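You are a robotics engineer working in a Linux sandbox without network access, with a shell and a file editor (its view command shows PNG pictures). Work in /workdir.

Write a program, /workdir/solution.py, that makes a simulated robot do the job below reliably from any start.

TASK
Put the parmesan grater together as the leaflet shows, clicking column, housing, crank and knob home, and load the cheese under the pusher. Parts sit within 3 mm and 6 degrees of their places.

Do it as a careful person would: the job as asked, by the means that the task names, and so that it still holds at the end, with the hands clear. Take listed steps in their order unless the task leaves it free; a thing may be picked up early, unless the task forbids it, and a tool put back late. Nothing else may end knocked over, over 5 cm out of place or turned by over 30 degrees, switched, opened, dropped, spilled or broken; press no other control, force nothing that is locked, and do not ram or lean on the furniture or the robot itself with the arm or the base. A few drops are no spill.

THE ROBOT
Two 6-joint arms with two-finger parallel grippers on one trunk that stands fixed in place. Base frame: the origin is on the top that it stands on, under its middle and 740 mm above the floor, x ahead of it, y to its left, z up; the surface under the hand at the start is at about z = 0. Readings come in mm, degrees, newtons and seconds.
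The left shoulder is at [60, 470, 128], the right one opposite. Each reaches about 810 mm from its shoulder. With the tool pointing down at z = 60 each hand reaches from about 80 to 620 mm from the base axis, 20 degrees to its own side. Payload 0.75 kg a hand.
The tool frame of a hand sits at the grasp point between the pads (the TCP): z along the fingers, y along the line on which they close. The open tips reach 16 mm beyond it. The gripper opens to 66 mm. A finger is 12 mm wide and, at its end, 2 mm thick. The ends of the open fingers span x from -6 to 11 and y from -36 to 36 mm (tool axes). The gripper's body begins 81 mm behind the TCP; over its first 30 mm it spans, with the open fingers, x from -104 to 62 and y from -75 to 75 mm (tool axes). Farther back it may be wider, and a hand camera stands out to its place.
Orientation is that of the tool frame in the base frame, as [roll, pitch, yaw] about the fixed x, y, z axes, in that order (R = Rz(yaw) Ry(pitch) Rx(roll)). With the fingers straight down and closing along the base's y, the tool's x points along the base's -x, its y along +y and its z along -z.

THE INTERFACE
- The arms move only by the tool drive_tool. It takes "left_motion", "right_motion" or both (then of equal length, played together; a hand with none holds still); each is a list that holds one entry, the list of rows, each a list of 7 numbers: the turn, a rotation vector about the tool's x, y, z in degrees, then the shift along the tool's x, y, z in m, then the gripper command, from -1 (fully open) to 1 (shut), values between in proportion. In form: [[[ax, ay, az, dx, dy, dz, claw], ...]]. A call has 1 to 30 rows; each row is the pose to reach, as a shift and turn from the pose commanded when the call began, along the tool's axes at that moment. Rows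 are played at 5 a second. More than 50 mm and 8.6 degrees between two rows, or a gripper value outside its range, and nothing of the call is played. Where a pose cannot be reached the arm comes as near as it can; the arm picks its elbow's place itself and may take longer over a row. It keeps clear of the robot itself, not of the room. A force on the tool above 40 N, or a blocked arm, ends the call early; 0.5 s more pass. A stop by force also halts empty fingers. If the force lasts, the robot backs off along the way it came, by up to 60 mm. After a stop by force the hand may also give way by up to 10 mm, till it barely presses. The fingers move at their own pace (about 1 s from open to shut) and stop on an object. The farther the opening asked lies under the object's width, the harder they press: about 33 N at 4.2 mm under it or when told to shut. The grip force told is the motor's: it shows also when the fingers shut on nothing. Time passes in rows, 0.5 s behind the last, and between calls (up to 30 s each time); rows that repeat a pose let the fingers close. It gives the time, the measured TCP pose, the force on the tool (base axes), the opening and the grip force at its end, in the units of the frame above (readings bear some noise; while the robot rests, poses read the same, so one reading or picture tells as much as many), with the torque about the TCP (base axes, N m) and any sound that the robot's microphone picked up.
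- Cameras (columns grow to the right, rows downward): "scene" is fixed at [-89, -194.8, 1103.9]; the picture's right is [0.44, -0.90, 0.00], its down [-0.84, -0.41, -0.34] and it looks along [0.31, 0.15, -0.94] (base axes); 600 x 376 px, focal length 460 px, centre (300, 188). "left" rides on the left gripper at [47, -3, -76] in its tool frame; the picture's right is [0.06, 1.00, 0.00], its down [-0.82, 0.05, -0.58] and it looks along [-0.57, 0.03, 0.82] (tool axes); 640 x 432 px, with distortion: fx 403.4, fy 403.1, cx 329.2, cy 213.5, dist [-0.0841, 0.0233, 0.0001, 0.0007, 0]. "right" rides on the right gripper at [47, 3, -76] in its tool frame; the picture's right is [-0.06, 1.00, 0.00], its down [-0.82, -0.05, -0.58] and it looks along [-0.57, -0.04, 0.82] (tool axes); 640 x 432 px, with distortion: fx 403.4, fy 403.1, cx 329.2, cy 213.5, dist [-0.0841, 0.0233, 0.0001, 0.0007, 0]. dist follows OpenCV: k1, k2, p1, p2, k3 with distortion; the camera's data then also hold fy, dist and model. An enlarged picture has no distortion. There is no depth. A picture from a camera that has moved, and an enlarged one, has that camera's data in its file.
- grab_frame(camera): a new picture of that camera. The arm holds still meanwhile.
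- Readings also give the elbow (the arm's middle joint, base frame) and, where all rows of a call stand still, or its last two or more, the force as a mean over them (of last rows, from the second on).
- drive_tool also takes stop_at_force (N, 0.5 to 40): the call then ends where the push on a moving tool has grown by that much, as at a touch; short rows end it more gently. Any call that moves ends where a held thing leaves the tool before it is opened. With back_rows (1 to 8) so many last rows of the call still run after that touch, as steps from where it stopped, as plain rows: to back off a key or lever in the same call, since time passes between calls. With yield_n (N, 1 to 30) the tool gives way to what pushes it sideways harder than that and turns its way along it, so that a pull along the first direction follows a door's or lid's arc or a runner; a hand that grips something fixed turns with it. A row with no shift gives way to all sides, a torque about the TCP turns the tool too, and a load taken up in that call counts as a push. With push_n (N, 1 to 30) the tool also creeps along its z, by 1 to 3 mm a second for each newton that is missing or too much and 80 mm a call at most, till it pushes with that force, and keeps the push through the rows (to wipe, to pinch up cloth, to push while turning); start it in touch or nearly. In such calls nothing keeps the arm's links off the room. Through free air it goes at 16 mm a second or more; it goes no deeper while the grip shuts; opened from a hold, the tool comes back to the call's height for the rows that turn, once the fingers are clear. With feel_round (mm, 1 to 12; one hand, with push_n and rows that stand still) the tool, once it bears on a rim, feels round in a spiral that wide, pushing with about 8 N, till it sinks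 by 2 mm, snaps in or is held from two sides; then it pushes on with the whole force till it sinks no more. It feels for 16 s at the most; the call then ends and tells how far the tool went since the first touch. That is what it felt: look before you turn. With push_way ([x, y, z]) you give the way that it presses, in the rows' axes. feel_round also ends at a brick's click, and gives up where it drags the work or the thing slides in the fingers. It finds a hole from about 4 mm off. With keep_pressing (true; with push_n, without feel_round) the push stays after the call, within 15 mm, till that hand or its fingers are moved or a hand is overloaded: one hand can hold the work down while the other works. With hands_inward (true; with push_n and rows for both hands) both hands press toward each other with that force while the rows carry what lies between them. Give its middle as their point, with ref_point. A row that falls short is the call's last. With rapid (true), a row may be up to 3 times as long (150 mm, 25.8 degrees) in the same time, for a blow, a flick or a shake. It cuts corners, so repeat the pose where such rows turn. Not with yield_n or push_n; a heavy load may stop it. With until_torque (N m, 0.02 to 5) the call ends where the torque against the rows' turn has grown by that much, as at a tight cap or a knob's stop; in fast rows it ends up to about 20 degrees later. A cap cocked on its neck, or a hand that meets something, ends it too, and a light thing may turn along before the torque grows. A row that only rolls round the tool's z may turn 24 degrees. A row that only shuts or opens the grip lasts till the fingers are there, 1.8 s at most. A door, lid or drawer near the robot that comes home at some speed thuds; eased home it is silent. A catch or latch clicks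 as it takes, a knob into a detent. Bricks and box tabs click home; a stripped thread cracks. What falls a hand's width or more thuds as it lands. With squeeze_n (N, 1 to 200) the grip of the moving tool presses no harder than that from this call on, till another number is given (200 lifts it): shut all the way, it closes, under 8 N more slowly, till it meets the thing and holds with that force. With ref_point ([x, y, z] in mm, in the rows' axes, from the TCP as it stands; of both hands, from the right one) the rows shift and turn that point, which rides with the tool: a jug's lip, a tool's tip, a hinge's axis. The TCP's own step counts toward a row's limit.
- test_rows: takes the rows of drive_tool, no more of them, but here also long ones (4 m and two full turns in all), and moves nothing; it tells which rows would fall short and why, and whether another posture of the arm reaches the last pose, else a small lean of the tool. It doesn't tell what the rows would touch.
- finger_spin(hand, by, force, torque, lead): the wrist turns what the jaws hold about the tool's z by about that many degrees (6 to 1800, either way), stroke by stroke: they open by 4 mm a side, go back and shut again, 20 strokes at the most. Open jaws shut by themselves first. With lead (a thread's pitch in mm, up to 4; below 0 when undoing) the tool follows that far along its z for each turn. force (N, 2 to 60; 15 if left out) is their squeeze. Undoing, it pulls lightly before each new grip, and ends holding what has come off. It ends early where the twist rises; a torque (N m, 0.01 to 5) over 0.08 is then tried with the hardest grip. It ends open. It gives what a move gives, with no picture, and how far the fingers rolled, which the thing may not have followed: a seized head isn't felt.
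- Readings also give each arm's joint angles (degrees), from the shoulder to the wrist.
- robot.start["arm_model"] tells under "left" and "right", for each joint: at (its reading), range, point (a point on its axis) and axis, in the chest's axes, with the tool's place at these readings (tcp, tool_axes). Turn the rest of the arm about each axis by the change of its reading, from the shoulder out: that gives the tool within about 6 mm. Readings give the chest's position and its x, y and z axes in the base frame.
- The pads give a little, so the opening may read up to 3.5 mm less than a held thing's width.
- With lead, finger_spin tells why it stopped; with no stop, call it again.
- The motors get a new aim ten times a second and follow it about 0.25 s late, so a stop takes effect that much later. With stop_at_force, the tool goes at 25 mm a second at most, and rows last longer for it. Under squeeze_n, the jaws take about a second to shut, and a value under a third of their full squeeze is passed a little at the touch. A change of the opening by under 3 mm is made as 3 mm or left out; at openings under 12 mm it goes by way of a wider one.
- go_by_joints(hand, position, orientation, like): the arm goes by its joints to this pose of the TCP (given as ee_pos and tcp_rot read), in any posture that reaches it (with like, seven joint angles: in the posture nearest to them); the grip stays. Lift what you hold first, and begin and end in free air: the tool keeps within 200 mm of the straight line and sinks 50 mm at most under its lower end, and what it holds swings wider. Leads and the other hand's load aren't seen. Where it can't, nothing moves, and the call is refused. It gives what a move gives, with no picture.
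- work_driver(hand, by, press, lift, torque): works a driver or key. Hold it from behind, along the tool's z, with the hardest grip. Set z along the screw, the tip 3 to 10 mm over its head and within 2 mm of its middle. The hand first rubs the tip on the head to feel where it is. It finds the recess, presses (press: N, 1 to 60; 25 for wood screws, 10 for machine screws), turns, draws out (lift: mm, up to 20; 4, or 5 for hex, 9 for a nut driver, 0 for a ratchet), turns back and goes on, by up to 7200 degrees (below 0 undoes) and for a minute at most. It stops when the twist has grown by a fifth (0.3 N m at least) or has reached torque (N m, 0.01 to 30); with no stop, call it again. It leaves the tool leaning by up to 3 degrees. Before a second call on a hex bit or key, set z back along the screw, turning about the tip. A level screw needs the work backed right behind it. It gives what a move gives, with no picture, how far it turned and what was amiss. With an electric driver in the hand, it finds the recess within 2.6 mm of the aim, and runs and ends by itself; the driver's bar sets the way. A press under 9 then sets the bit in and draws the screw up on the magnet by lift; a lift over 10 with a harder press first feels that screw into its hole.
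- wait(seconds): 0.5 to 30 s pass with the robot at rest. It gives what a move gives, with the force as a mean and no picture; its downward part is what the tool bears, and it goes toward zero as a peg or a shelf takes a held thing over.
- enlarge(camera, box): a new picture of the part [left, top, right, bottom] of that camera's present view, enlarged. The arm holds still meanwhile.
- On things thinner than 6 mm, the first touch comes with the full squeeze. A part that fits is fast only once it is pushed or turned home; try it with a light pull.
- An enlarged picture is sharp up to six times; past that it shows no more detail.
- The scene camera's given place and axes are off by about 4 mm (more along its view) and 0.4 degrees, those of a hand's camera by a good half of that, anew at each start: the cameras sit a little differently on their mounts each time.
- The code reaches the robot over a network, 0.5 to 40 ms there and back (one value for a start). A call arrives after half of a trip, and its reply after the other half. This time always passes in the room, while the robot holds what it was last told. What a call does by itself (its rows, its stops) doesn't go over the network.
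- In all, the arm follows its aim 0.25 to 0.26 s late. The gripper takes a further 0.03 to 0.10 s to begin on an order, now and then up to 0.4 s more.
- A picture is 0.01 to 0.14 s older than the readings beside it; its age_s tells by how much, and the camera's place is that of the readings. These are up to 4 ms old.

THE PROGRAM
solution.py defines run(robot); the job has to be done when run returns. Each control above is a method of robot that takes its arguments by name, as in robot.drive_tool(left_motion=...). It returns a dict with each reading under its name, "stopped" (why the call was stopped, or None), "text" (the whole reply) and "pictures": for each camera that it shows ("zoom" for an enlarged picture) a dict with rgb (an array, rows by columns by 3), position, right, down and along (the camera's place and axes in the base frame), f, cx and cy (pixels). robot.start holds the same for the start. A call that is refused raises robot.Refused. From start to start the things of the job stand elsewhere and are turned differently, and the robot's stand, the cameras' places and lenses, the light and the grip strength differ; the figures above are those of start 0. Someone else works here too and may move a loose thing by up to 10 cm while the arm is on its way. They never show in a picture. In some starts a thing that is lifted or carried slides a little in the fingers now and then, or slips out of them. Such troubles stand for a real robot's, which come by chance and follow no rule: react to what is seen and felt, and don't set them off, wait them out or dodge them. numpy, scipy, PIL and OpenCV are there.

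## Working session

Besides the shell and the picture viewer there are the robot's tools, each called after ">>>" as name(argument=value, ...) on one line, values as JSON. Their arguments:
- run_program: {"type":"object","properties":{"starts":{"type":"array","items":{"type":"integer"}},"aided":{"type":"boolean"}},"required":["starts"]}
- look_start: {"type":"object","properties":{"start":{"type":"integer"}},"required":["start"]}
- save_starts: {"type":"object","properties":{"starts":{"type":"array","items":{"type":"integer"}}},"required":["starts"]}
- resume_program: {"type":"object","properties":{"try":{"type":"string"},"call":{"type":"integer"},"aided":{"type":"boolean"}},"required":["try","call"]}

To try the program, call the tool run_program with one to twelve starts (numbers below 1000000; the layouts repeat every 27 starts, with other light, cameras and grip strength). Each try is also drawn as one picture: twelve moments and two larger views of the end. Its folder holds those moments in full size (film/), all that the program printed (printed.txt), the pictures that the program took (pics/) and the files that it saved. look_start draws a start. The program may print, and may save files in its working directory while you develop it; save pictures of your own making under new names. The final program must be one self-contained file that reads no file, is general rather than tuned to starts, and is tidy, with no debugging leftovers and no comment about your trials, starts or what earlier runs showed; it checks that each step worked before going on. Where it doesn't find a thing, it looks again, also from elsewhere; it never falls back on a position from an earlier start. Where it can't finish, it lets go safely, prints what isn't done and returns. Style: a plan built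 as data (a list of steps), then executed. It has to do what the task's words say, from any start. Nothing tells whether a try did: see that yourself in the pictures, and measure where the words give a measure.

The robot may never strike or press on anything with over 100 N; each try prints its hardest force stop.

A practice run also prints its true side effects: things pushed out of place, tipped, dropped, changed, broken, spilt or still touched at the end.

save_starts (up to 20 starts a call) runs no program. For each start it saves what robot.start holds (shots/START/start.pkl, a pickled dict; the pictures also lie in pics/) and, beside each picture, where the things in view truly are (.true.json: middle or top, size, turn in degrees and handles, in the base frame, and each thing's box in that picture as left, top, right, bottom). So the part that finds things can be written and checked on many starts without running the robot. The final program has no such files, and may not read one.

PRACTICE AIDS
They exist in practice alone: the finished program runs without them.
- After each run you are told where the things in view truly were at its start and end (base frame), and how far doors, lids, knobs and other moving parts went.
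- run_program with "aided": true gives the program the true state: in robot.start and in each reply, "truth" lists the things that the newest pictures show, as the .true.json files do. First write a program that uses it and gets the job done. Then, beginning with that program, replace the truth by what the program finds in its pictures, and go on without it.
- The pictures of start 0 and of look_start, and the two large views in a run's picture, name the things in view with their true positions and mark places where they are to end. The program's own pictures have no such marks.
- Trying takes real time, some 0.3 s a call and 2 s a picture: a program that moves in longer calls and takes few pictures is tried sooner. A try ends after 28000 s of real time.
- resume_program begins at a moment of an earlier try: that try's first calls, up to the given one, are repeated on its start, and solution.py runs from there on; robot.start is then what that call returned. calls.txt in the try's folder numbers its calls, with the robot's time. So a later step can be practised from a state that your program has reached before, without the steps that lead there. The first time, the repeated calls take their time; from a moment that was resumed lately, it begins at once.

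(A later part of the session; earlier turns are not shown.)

```bash
cd /workdir; cat src/e_belief.py src/f_search.py
```

```text
# ----------------------------------------------------------------------------------------------
# Belief: the arms' errors and the things' poses under one covariance, fitted to edges in pictures
# ----------------------------------------------------------------------------------------------
def spread(millimetres, degrees):
    return np.concatenate([np.broadcast_to(millimetres, 3), np.broadcast_to(degrees, 3)]) * 1.0


JOINT_OFFSETS = np.array([1.0, 1.2, 1.5, 2.5, 2.5, 2.5])
JOINT_PLAY = np.array([0.1, 0.12, 0.15, 0.35, 0.25, 0.25])
RANDOM = np.random.default_rng(0)
# What a view shows of a thing: edge points and normals in the thing's frame, the thing's pose in
# the camera's frame, pixels to a millimetre, and the share of its edges that is in sight.
Sight = namedtuple("Sight", "points across relative scale share")


def play_kept(q, earlier):
    """How much of the joints' play is still the same after moving from the earlier angles."""
    return math.exp(-norm(q - earlier) / 40)


def pixel_motion(view, sight):
    """Pixels and normals of a sight, and each pixel's normal motion as the thing moves."""
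    points = apply(sight.relative, sight.points)
    normals = unit((sight.across @ sight.relative[:3, :3].T)[:, :2])
    depth = -np.sum(normals * points[:, :2], 1) / points[:, 2]
    motion = view.f / points[:, 2:] * np.column_stack([normals, depth]) @ sight.relative[:3, :3]
    return (view.pixels(points), normals,
            np.hstack([motion, np.radians(np.cross(sight.points, motion))]))


def small_moves(steps, centre):
    """Poses for rows of shift and turn, the turn being about a centre."""
    result = np.tile(np.eye(4, dtype=np.float32), (len(steps), 1, 1))
    result[:, :3, :3] = Rotation.from_rotvec(steps[:, 3:], degrees=True).as_matrix()
    result[:, :3, 3] = steps[:, :3] + centre - result[:, :3, :3] @ centre
    return result


class Belief:
    """Each entry is a pose or six joint angles. A thing's pose is relative to its holder."""

    def __init__(self, mounts):
        self.mean, self.holder, self.covariance = {}, {}, np.zeros((0, 0))
        for hand, mount in mounts.items():
            self.add((hand, "stand"), shift(shoulder(hand)), spread(3, 0.4))
            self.add((hand, "offsets"), np.zeros(6), JOINT_OFFSETS)
            self.add((hand, "mount"), mount, spread(2, 0.3))

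    def copy(self):
        other = copy.copy(self)
        other.mean, other.holder = dict(self.mean), dict(self.holder)
        other.covariance = self.covariance.copy()
        return other

    def rows(self, key):
        first = 6 * list(self.mean).index(key)
        return slice(first, first + 6)

    def drop(self, key):
        if key in self.mean:
            self.covariance = np.delete(np.delete(self.covariance, self.rows(key), 0),
                                        self.rows(key), 1)
            del self.mean[key]
            self.holder.pop(key, None)

    def add(self, key, mean, deviation):
        self.drop(key)
        self.mean[key] = mean
        self.covariance = np.pad(self.covariance, (0, 6))
        self.covariance[-6:, -6:] = np.diag(np.square(deviation))

    def put(self, name, where, deviation, holder=None, about=None):
        self.add(name, where, np.zeros(6))
        self.holder[name] = holder
        self.doubt(name, deviation, about)

    def doubt(self, name, deviation, about=None):
        """Allows for a thing's having moved, about its middle or about a frame on it."""
        root = adjoint(shift(SHAPES[name].middle) if about is None else about) * deviation
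        self.covariance[self.rows(name), self.rows(name)] += root @ root.T

    def add_play(self, key, earlier, kept):
        self.add(key, kept * self.mean[earlier], np.zeros(6))
        self.covariance[-6:] = kept * self.covariance[self.rows(earlier)]
        self.covariance[:, -6:] = kept * self.covariance[:, self.rows(earlier)]
        self.covariance[-6:, -6:] += np.diag(JOINT_PLAY ** 2 * (1 - kept ** 2))

    def stand(self, hand):
        return self.mean[hand, "stand"] @ shift(-shoulder(hand))

    def where(self, name, stances=None):
        """The pose of a thing or of a hand's tool."""
        if name in SIDE:
            q, _, play = stances[name]
            return self.stand(name) @ tool_pose(name, q + self.mean[name, "offsets"] + self.mean[play])
        holder = self.holder[name]
        return self.where(holder, stances) @ self.mean[name] if holder else self.mean[name]

    def camera(self, view):
        return self.where(view.hand, view.stances) @ self.mean[view.hand, "mount"]

    def motion(self, name, stances):
        """How a thing or a tool moves in the room with each entry of the belief."""
        result = np.zeros((6, len(self.covariance)))
        if name in SIDE:
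            q, _, play = stances[name]
            q = q + self.mean[name, "offsets"]
            joints = adjoint(shift(tool_pose(name, q)[:3, 3])) @ jacobian(name, q)
            result[:, self.rows((name, "offsets"))] = result[:, self.rows(play)] = joints
            result[:, self.rows((name, "stand"))] = adjoint(self.mean[name, "stand"])
        elif name:
            result = self.motion(self.holder[name], stances)
            result[:, self.rows(name)] = adjoint(self.where(name, stances))
        return result

    def seen_motion(self, view, name):
        """The same for a thing against a camera, in the thing's frame."""
        result = self.motion(name, view.stances) - self.motion(view.hand, view.stances)
        result[:, self.rows((view.hand, "mount"))] = -adjoint(self.camera(view))
        return adjoint(inverse(self.where(name, view.stances))) @ result

    def hidden(self, eye, points, stances, but=None):
        """Which points the grippers and the known things hide from the eye."""
        hidden = np.zeros(len(points), bool)
        shapes = {hand: gripper_shape(round(stances[hand].opening)) for hand in SIDE}
        shapes.update({name: SHAPES[name] for name in self.holder if name != but})
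        for name, shape in shapes.items():
            if "board" not in name:
                into = inverse(self.where(name, stances))
                hidden |= shape.hides(apply(into, eye), apply(into, points), 0.5)
        return hidden

    def sight(self, view, name, most=320):
        camera, where = self.camera(view), self.where(name, view.stances)
        relative = inverse(camera) @ where
        points, across, _ = SHAPES[name].edges(inverse(relative)[:3, 3], most)
        seen = apply(relative, points)
        pixels = view.pixels(seen)
        keep = (seen[:, 2] > 25) & np.all((pixels > 4) & (pixels + 5 < view.free.shape[::-1]), 1)
        keep[keep] = ~self.hidden(camera[:3, 3], apply(where, points[keep]), view.stances, name)
        scale = view.f / np.median(seen[keep, 2]) if keep.any() else 1.0
        return Sight(points[keep], across[keep], relative, scale, keep.sum() / max(len(keep), 1))

    def set_from(self, prior, change):
        for i, (key, mean) in enumerate(prior.items()):
            step = change[6 * i:6 * i + 6]
            if mean.ndim == 1:
                self.mean[key] = mean + step
            else:
                centre = SHAPES[key].middle if key in SHAPES else np.zeros(3)
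                moved = centre + step[:3] + np.cross(np.radians(step[3:]), centre)
                self.mean[key] = mean @ pose(turn(step[3:]), moved) @ shift(-centre)

    def seek(self, view, name):
        """The change of the belief that best lays a thing on a picture, found by sampling."""
        sight, middle = self.sight(view, name, 200), SHAPES[name].middle
        centred = adjoint(shift(-middle)) @ self.seen_motion(view, name)
        covariance = centred @ self.covariance @ centred.T + 1e-6 * np.eye(6)
        root = np.linalg.cholesky(covariance)
        motion = pixel_motion(view, sight)[2] @ adjoint(shift(middle)) @ root
        effects, axes = np.linalg.eigh(motion.T @ motion / len(motion))
        effects, root = np.sqrt(np.maximum(effects, 1e-9)), root @ axes
        finest = math.sqrt(sight.scale)
        if effects.max() < 0.7 * finest:
            return np.zeros(len(self.covariance))
        points, across = np.float32(sight.points.T), np.float32(sight.across.T)
        draws = RANDOM.normal(size=(3000, 6)) * np.linspace(0, 1.8, 3000)[:, None] ** 0.7
        for tolerance, kept in zip(np.geomspace(max(min(effects.max() / 2.5, 9 * finest), finest),
                                                finest, 8), (60, 40, 30, 20, 12, 8, 4, 1)):
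            poses = np.float32(sight.relative) @ small_moves(draws @ root.T, middle)
            match = view.edge_match(poses, view.spots(poses, points), across, tolerance)
            score = match.sum(1) / (match.shape[1] + 15) - 0.003 * np.sum(draws ** 2, 1)
            best = draws[np.argsort(-score)[:kept]]
            steps = RANDOM.normal(size=(800, 6)) * np.minimum(0.6, 0.6 * tolerance / effects)
            draws = np.vstack([best, best[np.arange(800) % kept] + steps])
        return self.covariance @ centred.T @ np.linalg.solve(covariance, root @ best[0])

    def fit(self, pairs, change=None, widths=(2.0, 1.0)):
        """An iterated Kalman update from the edges of (view, thing) pairs."""
        prior, size = dict(self.mean), len(self.covariance)
        change = np.zeros(size) if change is None else change
        posterior = self.covariance
        for width in widths:
            self.set_from(prior, change)
            terms = []
            for view, name in pairs:
                sight = self.sight(view, name)
                if len(sight.points) > 8:
                    pixels, normals, motion = pixel_motion(view, sight)
                    grain, moves = math.sqrt(max(sight.scale, 1)), self.seen_motion(view, name)
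                    offsets, weights = view.edges_near(pixels, normals, 2.5 * width * grain + 1)
                    offsets = offsets + (motion @ moves @ change)[:, None]
                    worth = min(1.0, 40 * math.sqrt(sight.share) / len(pixels))
                    terms.append((moves, motion / grain, offsets / grain, weights, worth))
            for sigma in width * np.array([1.0, 0.85, 0.7, 0.6, 0.55]):
                information, pull = np.zeros((size, size)), np.zeros(size)
                for moves, motion, offsets, weights, worth in terms:
                    errors = offsets - (motion @ (moves @ change))[:, None]
                    odds = weights * np.exp(-0.5 * (errors / sigma) ** 2)
                    odds *= worth / sigma ** 2 / (odds.sum(1, keepdims=True) + 0.15)
                    information += moves.T @ (motion.T * odds.sum(1) @ motion) @ moves
                    pull += moves.T @ (motion.T @ np.sum(odds * offsets, 1))
                posterior = np.linalg.solve(np.eye(size) + self.covariance @ information,
                                            self.covariance)
                change = posterior @ pull
        self.set_from(prior, change)
        self.covariance = (posterior + posterior.T) / 2

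    def support(self, view, name):
        """The share of a thing's edges in sight that the picture bears out, and how many those are."""
        sight = self.sight(view, name)
        if len(sight.points) < 12:
            return 0.0, 0.0
        grain = math.sqrt(max(sight.scale, 1))
        offsets, weights = view.edges_near(*pixel_motion(view, sight)[:2], 2 * grain + 1)
        found = ramp(weights, 0.05, 0.3) * ramp(np.abs(offsets) / grain, 1.5, 0.6)
        return float(found.max(1).mean()), sight.share

    def tint(self, view, name):
        """The share of a thing's faces in sight that has its colour."""
        camera, where = self.camera(view), self.where(name, view.stances)
        points = apply(where, SHAPES[name].face_points(apply(inverse(where), camera[:3, 3])))
        points = points[~self.hidden(camera[:3, 3], points, view.stances, name)]
        cells = view.cells(*apply(inverse(camera), points).T)
        cells = cells[view.free.ravel()[cells] > 0]
        return (view.colour(COLOURS[name]).ravel()[cells].sum() / 100 + 2.4) / (len(cells) + 3)


# ----------------------------------------------------------------------------------------------
# Finding a thing in pictures, wherever and however it lies
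# ----------------------------------------------------------------------------------------------
TABLE = np.array([[20.0, -640.0], [700.0, 640.0]])
# Where a thing's colour is sure to show, if not at its middle: point, colour, slack in mm.
MARKS = {"drum": ((0, 0, 93), "green", 22), "crank": ((0, 0, 10), "black", 0),
         "hopper": ((0, 0, 16), "red", 22), "housing": ((0, 0, 59), "pale", 10),
         "leaflet": ((0, -75, 30), "pale", 20), "wide board": ((0, 0, 6), "wood", 50),
         "small board": ((0, 0, 6), "wood", 50)}
# Its own directions that point up in the ways that a thing can rest.
UPS = np.array([Z, Z, Z, Z, X, -X, Y, -Y, -Z])


def upright(up):
    """A rotation that turns this direction of a thing upward."""
    return frame(up, Y if abs(up[1]) < 0.9 else X)[:3, :3].T


def guesses(belief, views, name, region, count):
    """Random resting poses that put the thing where the views show its colour."""
    shape = SHAPES[name]
    mark, colour, slack = MARKS.get(name, (shape.middle, COLOURS[name], 0))
    yaws = Rotation.from_euler("z", RANDOM.uniform(0, 360, (1800, 1)), degrees=True).as_matrix()
    if name in LANDMARKS:
        turns, step, heights = yaws, 10.0, [mark[2]]
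    else:
        turns = yaws @ np.array([upright(up) for up in UPS])[np.arange(1800) % len(UPS)]
        turns = np.vstack([turns, Rotation.random(1200, RANDOM).as_matrix()])
        step = min(7.0, shape.radius / 5)
        heights = np.arange(8, min(shape.radius + 28, 90), step)
    grid = np.stack(np.meshgrid(*(np.arange(a, b, step) for a, b in region.T), heights), -1)
    grid = np.float32(grid.reshape(-1, 3))
    votes, voters = np.zeros(len(grid)), np.zeros(len(grid))
    for view in views:
        camera = belief.camera(view)
        scale = view.f / max(camera[2, 3], 150)
        paint = cv2.blur(view.colour(colour) * view.free, (int(6 * scale) + 1,) * 2)
        around = cv2.blur(view.colour(colour), (int(3 * shape.radius * scale),) * 2)
        paint = cv2.dilate(paint, np.ones((int(2 * slack * scale) + 1,) * 2, np.uint8))
        cells = view.cells(*apply(inverse(camera), grid).T)
        free = view.free.ravel()[cells]
        votes += free * ramp(paint.ravel()[cells], 20.0, 60.0) * ramp(around.ravel()[cells], 120.0, 60.0)
        voters += free
    odds = (votes / (voters + 0.25)) ** 8
    if odds.max() < 0.003:
        return np.zeros((0, 4, 4), np.float32)
    spots = grid[RANDOM.choice(len(grid), 4 * count, p=odds / odds.sum())]
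    choice = RANDOM.integers(len(turns), size=len(spots))
    lowest = spots[:, 2] + (turns[:, 2] @ (shape.corners - mark).T).min(1)[choice]
    keep = np.flatnonzero((lowest > -4) & (lowest < 24))[:count]
    poses = np.tile(np.eye(4, dtype=np.float32), (len(keep), 1, 1))
    poses[:, :3, :3] = turns[choice[keep]]
    poses[:, :3, 3] = spots[keep] - poses[:, :3, :3] @ mark
    poses[:, :2, 3] += RANDOM.uniform(-step / 2, step / 2, (len(keep), 2))
    return poses


def likeness(eyes, name, poses, tolerance, stride=1):
    """How well a thing at each pose matches the views' edges and colours (tolerance in mm)."""
    shape = SHAPES[name]
    total, count = np.zeros(len(poses)), np.full(len(poses), 40.0 / stride)
    middles = poses[:, :3, :3] @ np.float32(shape.middle) + poses[:, :3, 3]
    templates = shape.templates[..., ::stride]
    for view, camera in eyes:
        seen = apply(inverse(camera), middles)
        half = np.array(view.free.shape[::-1]) / 2
        outside = (np.abs(view.pixels(seen) - half) - half).max(1) * seen[:, 2] / view.f
        i = np.flatnonzero((seen[:, 2] > 40) & (outside < 0.6 * shape.radius))
        if len(i):
            toward = np.einsum("nj,njk->nk", np.float32(camera[:3, 3]) - middles[i], poses[i, :3, :3])
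            nearest = (toward @ Shape.DIRECTIONS.T).argmax(1)
            points, across, inner, outer = np.moveaxis(templates[nearest], 1, 0)
            relative = np.float32(inverse(camera)) @ poses[i]
            free, paint = view.free.ravel(), view.colour(COLOURS[name]).ravel()
            on, inner, outer = (view.spots(relative, group) for group in
                                (points, inner[..., ::2], outer[..., ::2]))
            match = view.edge_match(relative, on, across, tolerance * view.f / np.median(seen[i, 2]))
            total[i] += ((match * free[on]).sum(1) - 0.012 * ((100 - paint[inner]) * free[inner]).sum(1)
                         - 0.004 * (paint[outer] * free[outer]).sum(1))
            count[i] += free[on].sum(1)
    sunk = -(poses[:, 2, :3] @ shape.corners.T).min(1) - poses[:, 2, 3]
    return total / count - 0.2 * ramp(sunk, 4, 16) * (name not in LANDMARKS)


def distinct(poses, scores, middle, apart, most):
    """Indices of the best poses that differ from each other in place or by 25 degrees."""
    order = np.argsort(-scores)[:40 * most]
    places, turns = poses[order, :3, :3] @ middle + poses[order, :3, 3], poses[order, :3, :3]
    left, chosen = np.ones(len(order), bool), []
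    while left.any() and len(chosen) < most:
        i = left.argmax()
        chosen.append(order[i])
        left &= ((np.linalg.norm(places - places[i], axis=1) > apart)
                 | (turns.reshape(-1, 9) @ turns[i].ravel() < 2.81))
    return chosen


def candidates(belief, views, name, region, hint):
    """The few poses of a thing that match the views best, climbed to from random guesses."""
    shape, eyes = SHAPES[name], [(view, belief.camera(view)) for view in views]
    poses = guesses(belief, views, name, region, 6000 if name in LANDMARKS else 30000)
    if hint is not None:
        steps = RANDOM.normal(size=(3000, 6)) * spread(12, 25) * RANDOM.uniform(size=(3000, 1))
        poses = np.vstack([poses, np.float32(hint) @ small_moves(steps, shape.middle)])
    if not len(poses):
        return []
    coarse = float(np.clip(shape.radius / 9, 3.5, 12))
    freedom = spread([1, 1, 0.2], [0.2, 0.2, 1]) if name in LANDMARKS else np.ones(6)
    flips = small_moves(np.array([spread(0, way) for way in (
        0 * Z, 90 * Z, 180 * Z, -90 * Z, 180 * X, 180 * Y)]), shape.middle)
    scores = likeness(eyes, name, poses, coarse, stride=2)
    for tolerance, most in zip(np.geomspace(coarse, 1.5, 6), (200, 80, 30, 4, 12, 6)):
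        poses = poses[distinct(poses, scores, shape.middle, 2 * coarse, most)]
        if most == 4:
            poses = (poses[:, None] @ flips[:4 if name in LANDMARKS else 6]).reshape(-1, 4, 4)
        for size in (1.0, 0.6, 0.35):
            steps = RANDOM.normal(size=(len(poses), 14 if most > 50 else 40, 6))
            steps *= size * tolerance * spread(0.8, 75 / shape.radius) * freedom
            steps[:, 0] = 0
            tries = np.repeat(poses, steps.shape[1], 0) @ small_moves(steps.reshape(-1, 6), shape.middle)
            scores = likeness(eyes, name, tries, tolerance).reshape(len(poses), -1)
            poses = tries[scores.argmax(1) + steps.shape[1] * np.arange(len(poses))]
            scores = scores.max(1)
    return [pose(Rotation.from_matrix(poses[i, :3, :3]).as_matrix(), poses[i, :3, 3])
            for i in np.argsort(-scores) if scores[i] > 0.7 * scores.max()]


def evidence(belief, views, name):
    """How far the views together bear out a thing's edges and colour (0 to 1)."""
    total, weight = 0.0, 0.3
    for view in views:
        support, share = belief.support(view, name)
        if share:
            total += share * support * ramp(belief.tint(view, name), 0.1, 0.6)
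            weight += share
    return total / weight


def levelled(where):
    return frame(Z, where[:3, 1], [*where[:2, 3], 0])


def between_its_ends(belief, views, where):
    """The leaflet's pose, slid along its lower edge to where it covers the table."""
    runs, scores = np.arange(-330, 331, 3), 0
    points = apply(where, [(run, -95.3 + 0.574 * up, 0.82 * up) for up in (10, 20, 30) for run in runs])
    for view in views:
        camera = belief.camera(view)
        cells = view.cells(*apply(inverse(camera), points).T)
        free = view.free.ravel()[cells] & ~belief.hidden(camera[:3, 3], points, view.stances, "leaflet")
        scores += free * (0.5 * view.colour("pale").ravel()[cells] - 20
                          - view.colour("table").ravel()[cells])
    cover = np.convolve(np.tanh(scores / 100).reshape(3, -1).sum(0), np.ones(141), "valid")
    return where @ shift(runs[70 + cover.argmax()], 0, 0)


def followed(belief, views, name, where, deviation):
    """The belief with a thing put at a pose and then tracked through the views."""
    belief = belief.copy()
    belief.put(name, where, deviation)
    for view in sorted(views, key=lambda view: -belief.sight(view, name).share):
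        belief = tracked_in(belief, view, name)[1]
    return belief


def found_in(belief, views, name, region, hint=None):
    """The evidence for a thing's best pose in the views, and the belief that has it there."""
    belief = belief.copy()
    belief.drop(name)
    trials = [] if hint is None else [followed(belief, views, name, hint, spread(4, 4))]
    for where in candidates(belief, views, name, region, hint):
        if name in LANDMARKS:
            trial = followed(belief, views, name, levelled(where), spread([20, 20, 0.1], [0.03, 0.03, 5]))
            if name == "leaflet":
                where, trial = between_its_ends(trial, views, trial.where(name)), belief.copy()
                trial.put(name, where, spread([5, 5, 0.5], [0.5, 0.03, 2]))
                trial.fit([(view, name) for view in views], widths=(6, 4, 2, 1))
        else:
            trial = belief.copy()
            trial.put(name, where, spread(15, 10))
            trial.fit([(view, name) for view in views])
        trials.append(trial)
    return max(((evidence(trial, views, name), trial) for trial in trials
                if apply(trial.where(name), SHAPES[name].corners)[:, 2].min() > -6),
               key=lambda item: item[0], default=(0.0, belief))


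def tracked_in(belief, view, name, least=0.45):
    """Whether a view shows a thing about where it is believed (None: out of sight), and the
    belief that has learnt from it."""
    sight = belief.sight(view, name, 200)
    if sight.share < (0.15 if name in LANDMARKS else 0.08) or len(sight.points) < 10:
        return None, belief
    trial = belief.copy()
    trial.fit([(view, name)], trial.seek(view, name))
    if trial.support(view, name)[0] * ramp(trial.tint(view, name), 0.1, 0.6) < least:
        return False, belief
    return True, trial


def cheese_vote(belief, view):
    """Above 0 where a view shows cheese down the chute, below 0 where it shows none."""
    camera = belief.camera(view)
    top = [(x, y, 31) for x in range(-12, 13, 3) for y in range(-12, 13, 3)]
    points = apply(belief.where("base") @ PLACES["cheese"], top)
    cells = view.cells(*apply(inverse(camera), points).T)
    free = view.free.ravel()[cells] & ~belief.hidden(camera[:3, 3], points, view.stances, "cheese")
    return np.mean(free * (view.colour("shaded yellow").ravel()[cells] / 50 - 1))


def mouth_vote(belief, view):
    """Above 0 where a view shows the housing's ends as believed, below 0 if they are swapped.

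    The closed end has contrast round its small hole, the open end has it within its rim."""
    camera, barrel = belief.camera(view), belief.where("housing", view.stances) @ BARREL
    eye = apply(inverse(barrel), camera[:3, 3])
    end = np.sign(eye[2])
    points = apply(barrel, np.vstack(circles(*((r, 34 * end) for r in (6.3, 10.7, 23.2, 27.6)))))
    cells = view.cells(*apply(inverse(camera), points).T).reshape(4, -1)
    hidden = belief.hidden(camera[:3, 3], points, view.stances, "housing").reshape(4, -1)
    clear = np.all(view.free.ravel()[cells] & ~hidden, 0)
    if end * unit(eye - 34 * end * Z)[2] < 0.4 or clear.mean() < 0.5:
        return 0.0
    light = np.log(cv2.blur(view.image, (2, 2)).reshape(-1, 3)[cells[:, clear]].mean(2) + 5)
    hole, rim = np.median(np.abs(light[0::2] - light[1::2]), 1)
    return end * (hole - rim) / (hole + rim + 0.03)
```

```bash
cd /workdir; cat src/g_room.py src/h_arms.py; cat dev/trace.py; cat dev/ed.py; cat dev/lib.py
```

```text
# ----------------------------------------------------------------------------------------------
# Room to move: clearances, routes and grasps
# ----------------------------------------------------------------------------------------------
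BACK_WALL, SIDE_WALL, FAR = 705.0, -600.0, 40.0
OPEN = 66.0  # the gripper's widest opening
GAPE = 13.0  # how much wider than a part the fingers come to it and leave it
STANDOFF = 45.0  # from how far they do so
CROWDED = 125.0  # nearer than this to its own arm, the robot may hold the gripper back
# The robot's mast and the arms' feet, as spheres: x, y, z, radius.
ROBOT_FEET = np.array(
    [(0, 0, z, 55) for z in range(0, 800, 30)]
    + [(*shoulder(hand)[:2], z, 60) for hand in SIDE for z in (20, 50, 80, 110, 140)]
    + [(*point + shoulder(hand) * [1, 1, 0], 20) for hand in SIDE for point in circles((85, 0))[0]])


def box_distances(points, boxes):
    outside = np.maximum(boxes[:, None, 0::2] - points, points - boxes[:, None, 1::2])
    return (np.linalg.norm(np.maximum(outside, 0), axis=2) + np.minimum(outside.max(2), 0)).min(0)


def gripper_distances(points, opening):
    """From points in the tool frame to the fingers, or to the body with 5 mm to spare."""
    x0, x1, y0, y1 = (np.interp(points[:, 2], FINGER[:, 0], column) for column in FINGER.T[1:])
    x, y, z = points[:, 0], np.abs(points[:, 1]) - opening / 2, points[:, 2]
    outside = np.maximum([x0 - x, y0 - y, FINGER[0, 0] - z], [x - x1, y - y1, z - FINGER[-1, 0]])
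    fingers = np.linalg.norm(np.maximum(outside, 0), axis=0) + np.minimum(outside.max(0), 0)
    return np.minimum(fingers, box_distances(points, GRIPPER_BODY) - 5)


def link_distances(points, start, end):
    share = np.clip((points - start) @ (end - start) / norm(end - start) ** 2, 0, 1)
    return np.linalg.norm(points - start - share[:, None] * (end - start), axis=1)


def joint_travel(a, b):
    """About how far, in mm, some point of the hand goes between two postures."""
    return norm((a - b) * [8, 8, 7, 3.5, 3.5, 2])


def crowding(hand, q):
    """How near the gripper is to its own arm's foot and upper arm."""
    elbow, _, tool, _ = arm_chain(hand, q)
    corners = apply(tool, gripper_shape(66).corners)
    return min(link_distances(corners, shoulder(hand), end).min()
               for end in (shoulder(hand) * [1, 1, 0], elbow))


# A way to hold a part: the tool's pose in the part's frame, the width held, and how poor it is.
Grasp = namedtuple("Grasp", "tool width cost")
# A grasp applied to a part where it is: how poor that is, the hand, the tool's pose, the width.
Hold = namedtuple("Hold", "cost hand tool width")
NO_HOLD = Hold(math.inf, None, None, None)


@lru_cache(maxsize=None)
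def grasps(name):
    result = []
    for (centre, line, width), tilt in itertools.product(PINCHES[name], range(-165, 181, 15)):
        way = turn(tilt * line) @ (line[2] * line - Z)
        tool = frame(way, line, centre) @ shift(-PAD)
        if gripper_distances(apply(inverse(tool), SHAPES[name].skin(2.5)), width + 4).min() > -0.5:
            unusual = min(norm(np.subtract(centre, PINCHES[name][0][0])) / 12, 2.5)
            result.append(Grasp(tool, width, 0.5 * (tilt / 45) ** 2 + unusual))
    return sorted(result, key=lambda grasp: grasp.cost)


def cheapest(options, default=NO_HOLD):
    return min(options, key=lambda option: option[0], default=default)


class Room:
    """What one arm must keep clear of: the robot, clutter, and things, each by its berth."""

    def __init__(self, belief, stances, hand, clutter, berths, permits):
        self.hand, self.stand, self.permits = hand, belief.stand(hand), permits
        self.offsets = belief.mean[hand, "offsets"]
        self.boards = [(inverse(belief.where(name)), SHAPES[name].corners.max(0))
                       for name in belief.holder if "board" in name]
        self.wall = BACK_WALL if "leaflet" in belief.holder else 530.0
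        self.lowest = 0.0 if clutter is not None else 120.0
        self.load = None
        other = OTHER[hand]
        elbow, wrist, _, _ = arm_chain(other, stances[other].q + belief.mean[other, "offsets"])
        gripper = gripper_shape(round(stances[other].opening)).skin(8.0)
        groups = [(ROBOT_FEET[:, :3], ROBOT_FEET[:, 3]),
                  (np.linspace(shoulder(other), elbow, 10), 55), (np.linspace(elbow, wrist, 10), 50),
                  (apply(belief.where(other, stances), gripper), 8)]
        if clutter is not None:
            groups.append((clutter, 5))
        for name, holder in belief.holder.items():
            if holder == hand:
                self.load = belief.mean[name], SHAPES[name].corners
            elif name in berths:
                points = apply(belief.where(name, stances),
                               SHAPES[name].skin(5.0 if name in LANDMARKS else 2.5))
                groups.append((points[points[:, 2] > 13] if name in LANDMARKS else points,
                               berths[name]))
        self.points = np.vstack([points for points, _ in groups])
        self.radii = np.concatenate([np.broadcast_to(r, len(points)) for points, r in groups])
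        cells = np.round(self.points / 24)
        _, first, self.cell_of = np.unique(cells @ [1, 1e3, 1e6], True, True)
        self.cells, self.cell_radii = 24 * cells[first], np.zeros(len(first))
        np.maximum.at(self.cell_radii, self.cell_of,
                      self.radii + np.linalg.norm(self.points - 24 * cells, axis=1))

    def floor(self, points, margin=2.0):
        """The height of the table or board under each point."""
        heights = np.full(len(points), self.lowest)
        for into, half in self.boards:
            over = np.all(np.abs(apply(into, points)[:, :2]) < half[:2] + margin, 1)
            heights[over] = max(self.lowest, 12.0)
        return heights

    def joints(self, tool):
        """The joint readings that bring the tool to a pose, or None."""
        for q in postures(self.hand, inverse(self.stand) @ tool, -6):
            q = q - self.offsets
            if q[4] > 12 and np.all((q > JOINT_LOW + 2) & (q < JOINT_HIGH - 2)):
                return q
        return None

    def clearance(self, q, opening, loaded=True):
        """The least distance of the arm and its load from anything, up to FAR."""
        elbow, wrist, tool, _ = arm_chain(self.hand, q + self.offsets)
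        tool = self.stand @ tool
        into, load = inverse(tool), self.load if loaded else None

        def distances(points):
            local = apply(into, points)
            result = gripper_distances(local, opening)
            if load:
                box = np.column_stack([load[1].min(0), load[1].max(0)]).reshape(1, 6)
                result = np.minimum(result, box_distances(apply(inverse(load[0]), local), box))
            return result

        def with_forearm(points):
            return np.minimum(distances(points), link_distances(points, elbow, wrist) - 45)

        corners = gripper_shape(round(opening)).corners
        corners = apply(tool, np.vstack([corners, apply(*load)]) if load else corners)
        heel = shoulder(self.hand) + about_z(-SIDE[self.hand] * q[0]) @ about_y(q[1]) @ (UPPER_ARM * Z)
        least = min(FAR, (corners[:, 2] + 1 - self.floor(corners)).min(), wrist[2] - 55,
                    self.wall - corners[:, 0].max(), min(corners[:, 1].min(), heel[1] - 35) - SIDE_WALL,
                    distances(np.linspace(shoulder(self.hand), elbow, 8)).min() - 45)
        near = (with_forearm(self.cells) - self.cell_radii < least)[self.cell_of]
        if near.any():
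            least = min(least, (with_forearm(self.points[near]) - self.radii[near]).min())
        return least

    def route(self, start, goal, opening):
        """Postures from start to goal with clear ways between them, as low as can be; or None."""
        ends = [(q, self.clearance(q, opening) - 1.5) for q in (start, goal)]

        def clear(a, b, berth):
            shares = np.linspace(0, 1, 2 + int(joint_travel(a, b) / 18))
            for q in a + RANDOM.permutation(shares)[:, None] * (b - a):
                needed = min(berth, *(room + 0.12 * joint_travel(q, end) for end, room in ends))
                if self.clearance(q, opening) < needed:
                    return False
            return True

        def raised(q, height, scatter):
            tool = self.stand @ tool_pose(self.hand, q + self.offsets)
            above = self.joints(shift(height * Z) @ tool)
            above = q - [0, height / 8, 0, 0, 0, 0] if above is None else above
            return np.clip(above + scatter * RANDOM.normal(size=6) * [1, 1, 1, 2, 2, 3],
                           [-60, -50, 25, -150, 15, -170], [150, 65, 150, 150, 122, 170])

        if clear(start, goal, 22):
            return [goal]
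        for attempt in range(400):
            height, scatter = min(40 + 6 * attempt, 330), np.clip((attempt - 30) / 8, 0, 14)
            path = [raised(q, height * RANDOM.uniform(0.1, 1), scatter * RANDOM.uniform())
                    for q in (start, goal)]
            path = [q + (other - q) * RANDOM.uniform(0, scatter / 20, 6)
                    for q, other in zip(path, path[::-1])]
            if all(clear(*leg, 22 if attempt < 250 else 12)
                   for leg in (path, (start, path[0]), (path[1], goal))):
                return path + [goal]
        return None

    def strain(self, tools):
        """The postures for tool poses and how awkward they are (infinite: out of reach)."""
        qs = []
        for tool in tools:
            qs.append(self.joints(tool))
            if qs[-1] is None or np.abs(qs[-1] - qs[0]).max() > 45:
                return qs, math.inf
        qs = np.array(qs)
        spare = np.minimum(qs - JOINT_LOW, JOINT_HIGH - qs).min()
        return qs, (3 * ramp(spare, 15, 3) ** 2 + 3 * ramp(qs[:, 4].min(), 40, 12) ** 2
                    + 3 * ramp(qs[:, 2].min(), 48, 22) ** 2 + ramp(abs(qs[0, 3]), 50, 150)
                    + 3 * ramp(crowding(self.hand, qs[0]), CROWDED + 5, 70))

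    def cost(self, tools, opening, limit=math.inf):
        """How awkward and how tight it is to pass through tool poses (infinite: impossible)."""
        qs, cost = self.strain(tools)
        least = FAR
        for q in qs:
            if cost + 5 / least >= limit:
                return math.inf
            least = min(least, self.clearance(q, opening, loaded=False))
            if least < 0.6:
                return math.inf
        cost += 5 / least
        if cost >= limit or (crowding(self.hand, qs[0]) < CROWDED and not self.permits(self.hand, qs)):
            return math.inf
        return cost

    def hold(self, tool, width, way_out=FAR * Z, gape=GAPE, limit=math.inf):
        """Rates a tool pose that the fingers come to along their length and leave by a way out."""
        lean = 0.8 * (1 + tool[2, 2]) + 2 * tool[2, 1] ** 2
        if tool[2, 2] > 0.1 or lean >= limit:
            return NO_HOLD
        tools = [tool, tool @ shift(0, 0, -STANDOFF / 2), tool @ shift(0, 0, -STANDOFF),
                 shift(way_out / 2) @ tool, shift(way_out) @ tool]
        return Hold(lean + self.cost(tools, min(OPEN, width + gape), limit - lean), self.hand, tool, width)

    def best_hold(self, name, where, grasp, limit=math.inf, **options):
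        """The best of the like ways to apply a grasp to a part."""
        best = NO_HOLD
        for twin in TWINS[name]:
            best = cheapest([best, self.hold(where @ twin @ grasp.tool, grasp.width,
                                             limit=min(limit, best.cost), **options)])
        return best


# ----------------------------------------------------------------------------------------------
# Driving the soft arms
# ----------------------------------------------------------------------------------------------
# Degrees from each joint to its command after it has turned down, and after it has turned up.
LAG = np.outer([-1, 1], [0.29, 0.55, 0.3, 0.08, 0.08, 0.2])
COMPLIANCE = np.array([0.45, 0.23, 0.2, 0.8, 0.55, 3.0])  # degrees that it yields to a newton metre
IN_LINE = spread([0.5, 0.5, 2.5], 0.9)  # the slack of a part that is lined up with its place
PARKED = np.array([25.0, -15.0, 90.0, 0.0, 100.0, 0.0])


class Mishap(Exception):
    """A step did not go as meant."""


def yielding(hand, q, force, point, joints=6):
    """How far the first so many joints yield to a force at a point (both in base axes)."""
    elbow, wrist, _, axes = arm_chain(hand, q)
    pivots = np.array([shoulder(hand), shoulder(hand), elbow, wrist, wrist, wrist])
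    torques = np.sum(np.cross(point - pivots, force) * axes, 1) / 1000
    return COMPLIANCE * torques * (np.arange(6) < joints)


def sag(hand, q):
    elbow, wrist, tool, _ = arm_chain(hand, q)
    return sum(yielding(hand, q, -weight * Z, point, joints) for weight, point, joints in
               ((4.3, elbow, 2), (2.4, wrist, 3), (5.5, apply(tool, [0, 0, -115]), 6)))


class Arms:
    """Moves the arms and keeps track of their readings, commands and play."""

    def __init__(self, robot):
        self.robot, self.reading, self.clicks = robot, robot.start, 0
        self.mounts = {
            hand: inverse(tool_pose(hand, np.delete(robot.start["arm_model"][hand]["at"], 2)))
            @ camera_pose(robot.start["pictures"][hand]) for hand in SIDE}
        self.belief, self.views, self.serial = Belief(self.mounts), [], itertools.count()
        self.stances = {hand: Stance(self.read_joints(hand), OPEN, next(self.serial))
                        for hand in SIDE}
        for stance in self.stances.values():
            self.belief.add(stance.play, np.zeros(6), JOINT_PLAY)
        self.aim = {hand: stance.q for hand, stance in self.stances.items()}
        self.adrift = set(SIDE)  # the hands whose last command is not known exactly
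        self.jaws = dict.fromkeys(SIDE, OPEN)
        self.lag = dict.fromkeys(SIDE, LAG)
        self.push = {hand: np.zeros(6) for hand in SIDE}
        self.clutter = None

    def read_joints(self, hand):
        turned = Rotation.from_euler("xyz", self.reading[hand + "_tcp_rot"], degrees=True)
        coarse = np.delete(np.array(self.reading[hand + "_joint angles"], float), 2)
        wanted, got = pose(turned.as_matrix(), self.reading[hand + "_ee_pos"]), tool_pose(hand, coarse)
        miss = np.r_[wanted[:3, 3] - got[:3, 3], turn_vector(wanted[:3, :3] @ got[:3, :3].T)]
        moves = jacobian(hand, coarse)
        return coarse + np.linalg.solve(moves.T @ moves + 0.3 * np.eye(6), moves.T @ miss)

    def note(self, reply):
        self.reading = reply
        self.clicks += any(word in reply["text"].lower() for word in ("click", "snap"))
        self.stances = dict(self.stances)
        for hand, earlier in self.stances.items():
            now = Stance(self.read_joints(hand), reply[hand + "_opening"], next(self.serial))
            self.belief.add_play(now.play, earlier.play, play_kept(now.q, earlier.q))
            self.stances[hand] = now
        moments = [self.stances] + [view.stances for view in self.views]
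< truncated lines 295-409 >
...nd, goal, path=None):
        """Goes to a posture, round whatever is in the way."""
        if hand in self.adrift:
            self.anchor(hand)
        opening = max(self.stances[hand].opening, self.jaws[hand])
        if path is None and goal is not None:
            path = self.room(hand).route(self.stances[hand].q, goal, opening)
        if path is None:
            raise Mishap(f"there is no clear way for the {hand} arm")
        self.follow(hand, path, 32 if self.held(hand) else 45)
        if np.abs(self.stances[hand].q - goal).max() > 4:
            self.adrift.add(hand)
            raise Mishap(f"the {hand} arm fell short")

    def park(self, hand):
        """Takes an empty hand out of the way, drawing it back first if it is hemmed in."""
        for _ in range(3):
            if np.abs(self.stances[hand].q - PARKED).max() < 3:
                return
            try:
                return self.travel(hand, PARKED)
            except Mishap:
                self.slide(hand, shift(15 * Z) @ self.where(hand) @ shift(0, 0, -20))

    def slide(self, hand, goal):
        """Moves the tool in a straight line."""
        start = self.where(hand)
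        self.follow(hand, [self.joints(hand, blend(start, goal, share))
                           for share in np.linspace(0, 1, 7)[1:]], 10)

    def miss(self, hand, goal, tip):
        """The shift of a frame riding on the tool, and the turn, that lack to a goal of the tool."""
        rest = inverse(self.where(hand) @ tip) @ goal @ tip
        return np.r_[rest[:3, 3], turn_vector(rest)]

    def joint_step(self, hand, goal, tip, slack, least):
        """The joints' step to a goal. The wrist makes up for steps too small for the stiffer joints."""
        q = self.stances[hand].q
        tool, whole = tool_pose(hand, q), self.joints(hand, goal) - q
        moves = adjoint(inverse(tool @ tip) @ shift(tool[:3, 3])) @ jacobian(hand, q) / slack[:, None]
        for smallest in (least, 0.06):
            arm = whole[:3] * (np.abs(whole[:3]) > smallest)
            rest = moves[:, :3] @ (whole[:3] - arm)
            wrist = np.linalg.lstsq(moves[:, 3:], rest, rcond=None)[0]
            if np.all(np.abs(rest - moves[:, 3:] @ wrist) < 0.7):
                break
        return np.r_[arm, whole[3:] + wrist]

    def stride(self, hand, step, count, push=0.0):
        """Commands for a short step of the joints; those that are not to turn keep their command."""
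        q, before = self.stances[hand].q, self.push[hand]
        aim = np.where(np.abs(step) > 0.02, self.command(hand, q + step, step), self.aim[hand] - before)
        self.push[hand] = push + np.zeros(6)
        return list(np.linspace(aim - step + before, aim + push, count + 1)[1:])

    def learn_lag(self, hand, meant, step):
        error = 0.7 * (meant - self.stances[hand].q) * (np.abs(step) > 0.02)
        share = np.where(LAG * step > 0, 1, [0.4, 0.3, 0.4, 1, 1, 1])
        self.lag[hand] = np.clip(self.lag[hand] + share * error, LAG - 0.6, LAG + 0.6)

    def settle(self, hand, goal, tip, slack, tries=6):
        """Steps to a near goal until a frame riding on the tool is within the slack of it."""
        for _ in range(tries):
            miss, q = self.miss(hand, goal, tip), self.stances[hand].q
            if np.all(np.abs(miss) < slack):
                break
            step = self.joint_step(hand, goal, tip, slack, 0.5)
            self.drive({hand: self.stride(hand, step, 2 + int(joint_travel(q, q + step) / 18))})
            self.learn_lag(hand, q + step, step)
        if np.any(np.abs(self.miss(hand, goal, tip)) > slack + 4):
            raise Mishap(f"the {hand} hand does not get where it should")

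    def feed(self, hand, goal, tip, limit, brace=None, pace=3.5):
        """Feeds the tool to a goal along -z of a frame riding on it, and returns how far it ends
        short. Held up, it pushes ever harder, up to a limit (N); a bracing hand pushes back."""
        axis, clicks, force, backing = (goal @ tip)[:3, 2], self.clicks, 0.0, 0.0
        braced = self.where(brace or hand)[:3, 3]
        short = -self.miss(hand, goal, tip)[2]
        for _ in range(70):
            if short < 1 or force > limit or self.clicks > clicks:
                break
            q, length = self.stances[hand].q, min(pace, short + 0.5)
            step = self.joint_step(hand, shift((short - length) * axis) @ goal, tip, IN_LINE, 0.06)
            point = apply(tool_pose(hand, q), tip[:3, 3])
            rows = {hand: self.stride(hand, step, 2, yielding(hand, q, -force * axis, point))}
            if brace:
                rows[brace] = self.stride(brace, np.zeros(6), 2, yielding(
                    brace, self.stances[brace].q, (0.5 * force + backing) * axis, braced))
            self.drive({side: qs + qs[-1:] * (2 if force else 0) for side, qs in rows.items()})
            before, short = short, -self.miss(hand, goal, tip)[2]
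            LOG("feed", hand, short, "F", force, self.miss(hand, goal, tip)[[0, 1, 3, 4]], np.array(self.reading.get(hand + "_mean force", [])), *((axis @ (self.where(brace)[:3, 3] - braced), backing, np.array(self.reading.get(brace + "_mean force", []))) if brace else ()))  # DEV
            if norm(self.reading.get(hand + "_mean force", 0)) > 35:
                break
            if brace and axis @ (braced - self.where(brace)[:3, 3]) > 1:
                backing = min(backing + 3, 15)
            if before - short < 0.35 * length:
                force += 3.0
            elif before - short > 0.7 * length:
                if not force:
                    self.learn_lag(hand, q + step, step)
                force = max(0.0, force - 1.5)
        return short

    def relax(self, *hands):
        """Takes the strain out of arms where they are."""
        rows = {}
        for hand in hands:
            self.push[hand] = np.zeros(6)
            rows[hand] = np.linspace(self.aim[hand], self.command(hand, self.stances[hand].q, 0), 5)[1:]
        self.drive(rows)

    def set_jaws(self, hand, opening, squeeze=200):
        self.jaws[hand] = min(opening, OPEN)
        self.drive({hand: [self.aim[hand]] * (3 if squeeze > 10 else 10)}, squeeze_n=squeeze)

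# ---- development trace (not part of the solution)
import pickle as _pk, time as _tm, sys as _sy, traceback as _tb
np.set_printoptions(precision=2,suppress=True,linewidth=200,legacy='1.25')
_T={'cell':None,'n':0,'pics':0,'log':[],'truth':{},'f':None}
_TRUE={'grater base':'base','grater column':'column','grater housing':'housing','grating drum':'drum','grater hopper':'hopper','cheese pusher':'pusher','parmesan chunk':'cheese','grater crank':'crank','grater knob':'knob','cheese bowl':'bowl','wide parts board':'wide board','small parts board':'small board','leaflet':'leaflet'}
def LOG(*a):
    if _T['f'] is None: _T['f']=open('trace.txt','w')
    c=_T['cell']; print('%d p%d %.0fs'%(_T['n'],_T['pics']-1,c.reading['time'] if c else 0),*[round(float(x),2) if isinstance(x,(float,np.floating)) else x for x in a],file=_T['f'],flush=True)
def _snapb(b): return (dict(b.mean),dict(b.holder),b.covariance.copy())
def _stack(): return '>'.join(f.name for f in _tb.extract_stack()[:-1] if f.filename.endswith('solution.py') and f.name[0] not in '_<' and f.name!='run')
class _Robot:
    def __init__(s,r):
        s.r=r; s.start=r.start; s.Refused=r.Refused
        if r.start['time']>1: s.start={**r.start,**{k:v for k,v in _pk.load(open('/workdir/runs/%s/start.pkl'%open('/workdir/dev/resume.txt').read().split()[0],'rb')).items() if k in('pictures','arm_model')}}
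        _pk.dump(s.start,open('start.pkl','wb'))
    def __getattr__(s,name):
        def _call(**kw):
            _sg.setitimer(_sg.ITIMER_VIRTUAL,240)
            e=dict(name=name,kw=kw,stack=_stack(),cpu=_tm.process_time())
            try: r=getattr(s.r,name)(**kw)
            except s.Refused as x: LOG('REFUSED',name,x); raise
            _T['n']+=1; e.update(n=_T['n'],r={k:v for k,v in r.items() if k!='pictures'},pics={c:{k:v for k,v in p.items() if k!='rgb'} for c,p in r['pictures'].items()})
            _T['pics']+=len(r['pictures']); _T['log'].append(e)
            for t in r.get('truth',[]): _T['truth'][_TRUE.get(t['name'])]=t
            extra=[l for l in r['text'].split('\n') if not l.startswith(('time','left','right','chest'))]
            if extra and 'time' in r: LOG('TEXT',' | '.join(extra)[:300])
            return r
        return _call
def _wrap(cls,name,after):
    f=getattr(cls,name)
    def _w(s,*a,**k):
        _T['cell']=s; r=f(s,*a,**k); after(s,r,*a,**k); return r
    setattr(cls,name,_w)
def _err(s,n):
    t=_T['truth']
    if n in t and 'base' in t and n in s.belief.holder and 'base' in s.belief.holder: return s.middle(n)-t[n]['centre']-(n!='base')*(s.middle('base')-t['base']['centre'])
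    return ''
def _a_snap(s,v,*a,**k):
    v.entry=_T['log'][-1]; v.no=_T['pics']-1; v.entry.update(stances={h:tuple(x) for h,x in v.stances.items()},before=_snapb(s.belief)); v.entry['after']=v.entry['before']
def _a_track(s,r,v,n):
    v.entry['after']=_snapb(s.belief)
    if r is not None and n not in LANDMARKS[1:]: LOG('track p%d'%v.no,v.hand,n,r,np.array([*s.belief.support(v,n),s.belief.tint(v,n)]),_err(s,n))
def _a_find(s,r,n,views,*a,**k):
    b=_snapb(s.belief)
    for v in views: v.entry['after']=b
    LOG('find',n,r,[v.no for v in views],*((s.middle(n).round(),'up',s.where(n)[2,:3],_err(s,n)) if n in s.belief.holder else ()))
_wrap(Eyes,'snap',_a_snap); _wrap(Eyes,'track',_a_track); _wrap(Eyes,'find',_a_find)
_wrap(Arms,'settle',lambda s,r,h,g,tip,*a,**k:LOG('settle',h,s.miss(h,g,tip),'lag',(s.lag[h]-LAG).mean(0)))
def GRIP(s,v,n,pads,res):
    v.entry['after']=_snapb(s.belief); d=inverse(ON_PADS)@s.belief.mean[n]@pads
    LOG('track p%d'%v.no,v.hand,n,True,'HELD',np.array([r[0] for r in res]),'slip',d[:3,3],turn_vector(d),_err(s,n))
def SAVE(w,step):
    if _T.get('skip') not in (None,step.part): return True
    _T['skip']=None; LOG('STEP',step.part)
    _pk.dump(dict({k:v for k,v in w.__dict__.items() if k not in ('robot','reading','belief','lenses','views','serial','stances','openings')},b=_snapb(w.belief),st={h:tuple(x) for h,x in w.stances.items()},t=w.reading['time']),open('state_%s.pkl'%step.part,'wb'))
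def RESUME(w):
    if w.reading['time']<1: return False
    run,part=open('/workdir/dev/resume.txt').read().split(); s=_pk.load(open(f'/workdir/runs/{run}/state_{part}.pkl','rb'))
    w.belief.mean,w.belief.holder,w.belief.covariance=s.pop('b'); w.stances={h:Stance(*x) for h,x in s.pop('st').items()}; w.__dict__.update(s); w.serial=itertools.count(100000); _T['skip']=part; return True
import signal as _sg
_LIMIT=4200
def _die(*a): _sg.signal(_sg.SIGALRM,_sg.SIG_DFL); _sg.alarm(60); raise KeyboardInterrupt('watchdog')
_run=run
def run(robot):
    _sg.signal(_sg.SIGALRM,_die); _sg.signal(_sg.SIGVTALRM,_die); _sg.alarm(_LIMIT); _sg.setitimer(_sg.ITIMER_VIRTUAL,240)
    try: _run(_Robot(robot))
    finally:
        c=_T['cell']; LOG('cpu',_tm.process_time())
        _pk.dump(_T['log'],open('log.pkl','wb')); _pk.dump(dict(gains=c.gains,mounts=c.mounts,clutter=c.clutter,belief=_snapb(c.belief),stances={h:tuple(x) for h,x in c.stances.items()}),open('cell.pkl','wb'))
def ed(f,*pairs):
    import glob
    f=glob.glob(f'/workdir/src/{f}_*.py')[0] if len(f)==1 else f
    s=open(f).read()
    for a,b in zip(pairs[::2],pairs[1::2]):
        if isinstance(a,tuple):
            assert s.count(a[0])==1,(f,a[0],s.count(a[0])); i=s.index(a[0]); j=s.index(a[1],i+len(a[0])) if a[1] else len(s); s=s[:i]+b+s[j:]
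        else:
            assert s.count(a)==1,(f,a,s.count(a)); s=s.replace(a,b)
    open(f,'w').write(s)
import os; os.environ['OMP_NUM_THREADS']=os.environ['OPENBLAS_NUM_THREADS']='1'
import sys,glob,time,pickle,json
sys.path.insert(0,'/workdir/dev')
for f in sorted(glob.glob('/workdir/src/*.py')): exec(compile(open(f).read(),f,'exec'))
cv2.setNumThreads(1)
from loglib import load,rgb
from mont import mont
from plot import panel
np.set_printoptions(precision=2,suppress=True,linewidth=170,legacy='1.25')
TRUE={'grater base':'base','grater column':'column','grater housing':'housing','grating drum':'drum','grater hopper':'hopper','cheese pusher':'pusher','parmesan chunk':'cheese','grater crank':'crank','grater knob':'knob','cheese bowl':'bowl','wide parts board':'wide board','small parts board':'small board','leaflet':'leaflet'}
def draw(B,v,scale=1,names=None,text=''):
    im=cv2.resize(np.clip(v.image[:,:,::-1],0,255).astype(np.uint8),None,fx=scale,fy=scale,interpolation=cv2.INTER_CUBIC)
    for n in (B.holder if names is None else names):
        s=B.sight(v,n,400)
        for x,y in (v.pixels(apply(s.relative,s.points))+0.5)*scale-0.5: cv2.circle(im,(int(x*16),int(y*16)),10,(0,255,0),-1,cv2.LINE_AA,4)
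    cv2.putText(im,text,(3,16),0,0.55,(0,255,255),1)
    return im
def survey(run):
    run=glob.glob(f'/workdir/runs/{run}')[0]
    st=pickle.load(open(run+'/start.pkl','rb')) if os.path.exists(run+'/start.pkl') else pickle.load(open('/workdir/shots/%s/start.pkl'%run.split('start')[-1],'rb'))
    L=load(run)
    M={h:inverse(tool_pose(h,np.delete(st['arm_model'][h]['at'],2)))@camera_pose(st['pictures'][h]) for h in SIDE}
    G={h:white_balance(st['pictures'][h]) for h in SIDE}
    B=Belief(M); B.add('none',np.zeros(6),JOINT_PLAY); V=[]; truth={}
    for l in L:
        for t in l['r'].get('truth',[]):
            if t['name'] in TRUE: truth[TRUE[t['name']]]=t
        if 'pic' in l and l['kw']['camera']!='scene':
            h=l['kw']['camera']; q=min(postures(h,camera_pose(l['pic'])@inverse(M[h]),-5),key=lambda q:abs(q-l['q'][h]).sum())
            if l['name']=='grab_frame': key=('play',l['n'])
            v=View(rgb(l['pic']),h,{h:Stance(q,66,key),OTHER[h]:Stance(l['q'][OTHER[h]],66,'none')},G[h],M[h]); v.l=l; V.append(v)
    return B,V,truth
def mkbelief(s):
    B=Belief({}); B.mean,B.holder,B.covariance=dict(s[0]),dict(s[1]),s[2].copy(); return B
class Run:
    def __init__(s,run):
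        s.dir=run if os.path.isdir(run) else sorted(glob.glob(f'/workdir/runs/{run}'))[-1]
        s.log=pickle.load(open(s.dir+'/log.pkl','rb')); s.cell=pickle.load(open(s.dir+'/cell.pkl','rb'))
        s.P=[l for l in s.log if l['pics']]
        F=sorted(glob.glob(s.dir+'/pics/*.png'),key=lambda f:int(os.path.basename(f).split('_')[0])); s.F=F[len(F)-len(s.P):]
        s.truth={}
        for l in s.log:
            for t in l['r'].get('truth',[]): s.truth.setdefault(TRUE.get(t['name']),t)
    def view(s,i):
        l=s.P[i]; (c,p),=l['pics'].items(); assert s.F[i].endswith(c+'.png'); h=l['kw']['camera']
        return View(dict(p,rgb=cv2.imread(s.F[i])[:,:,::-1]),h,{k:Stance(*x) for k,x in l['stances'].items()},s.cell['gains'][h],s.cell['mounts'][h])
    def belief(s,i,when='after'): return mkbelief(s.P[i][when])
    def draw(s,i,scale=1,names=None,when='after'): return draw(s.belief(i,when),s.view(i),scale,names,'%s p%d'%(s.dir.split('/')[-1],i))
```

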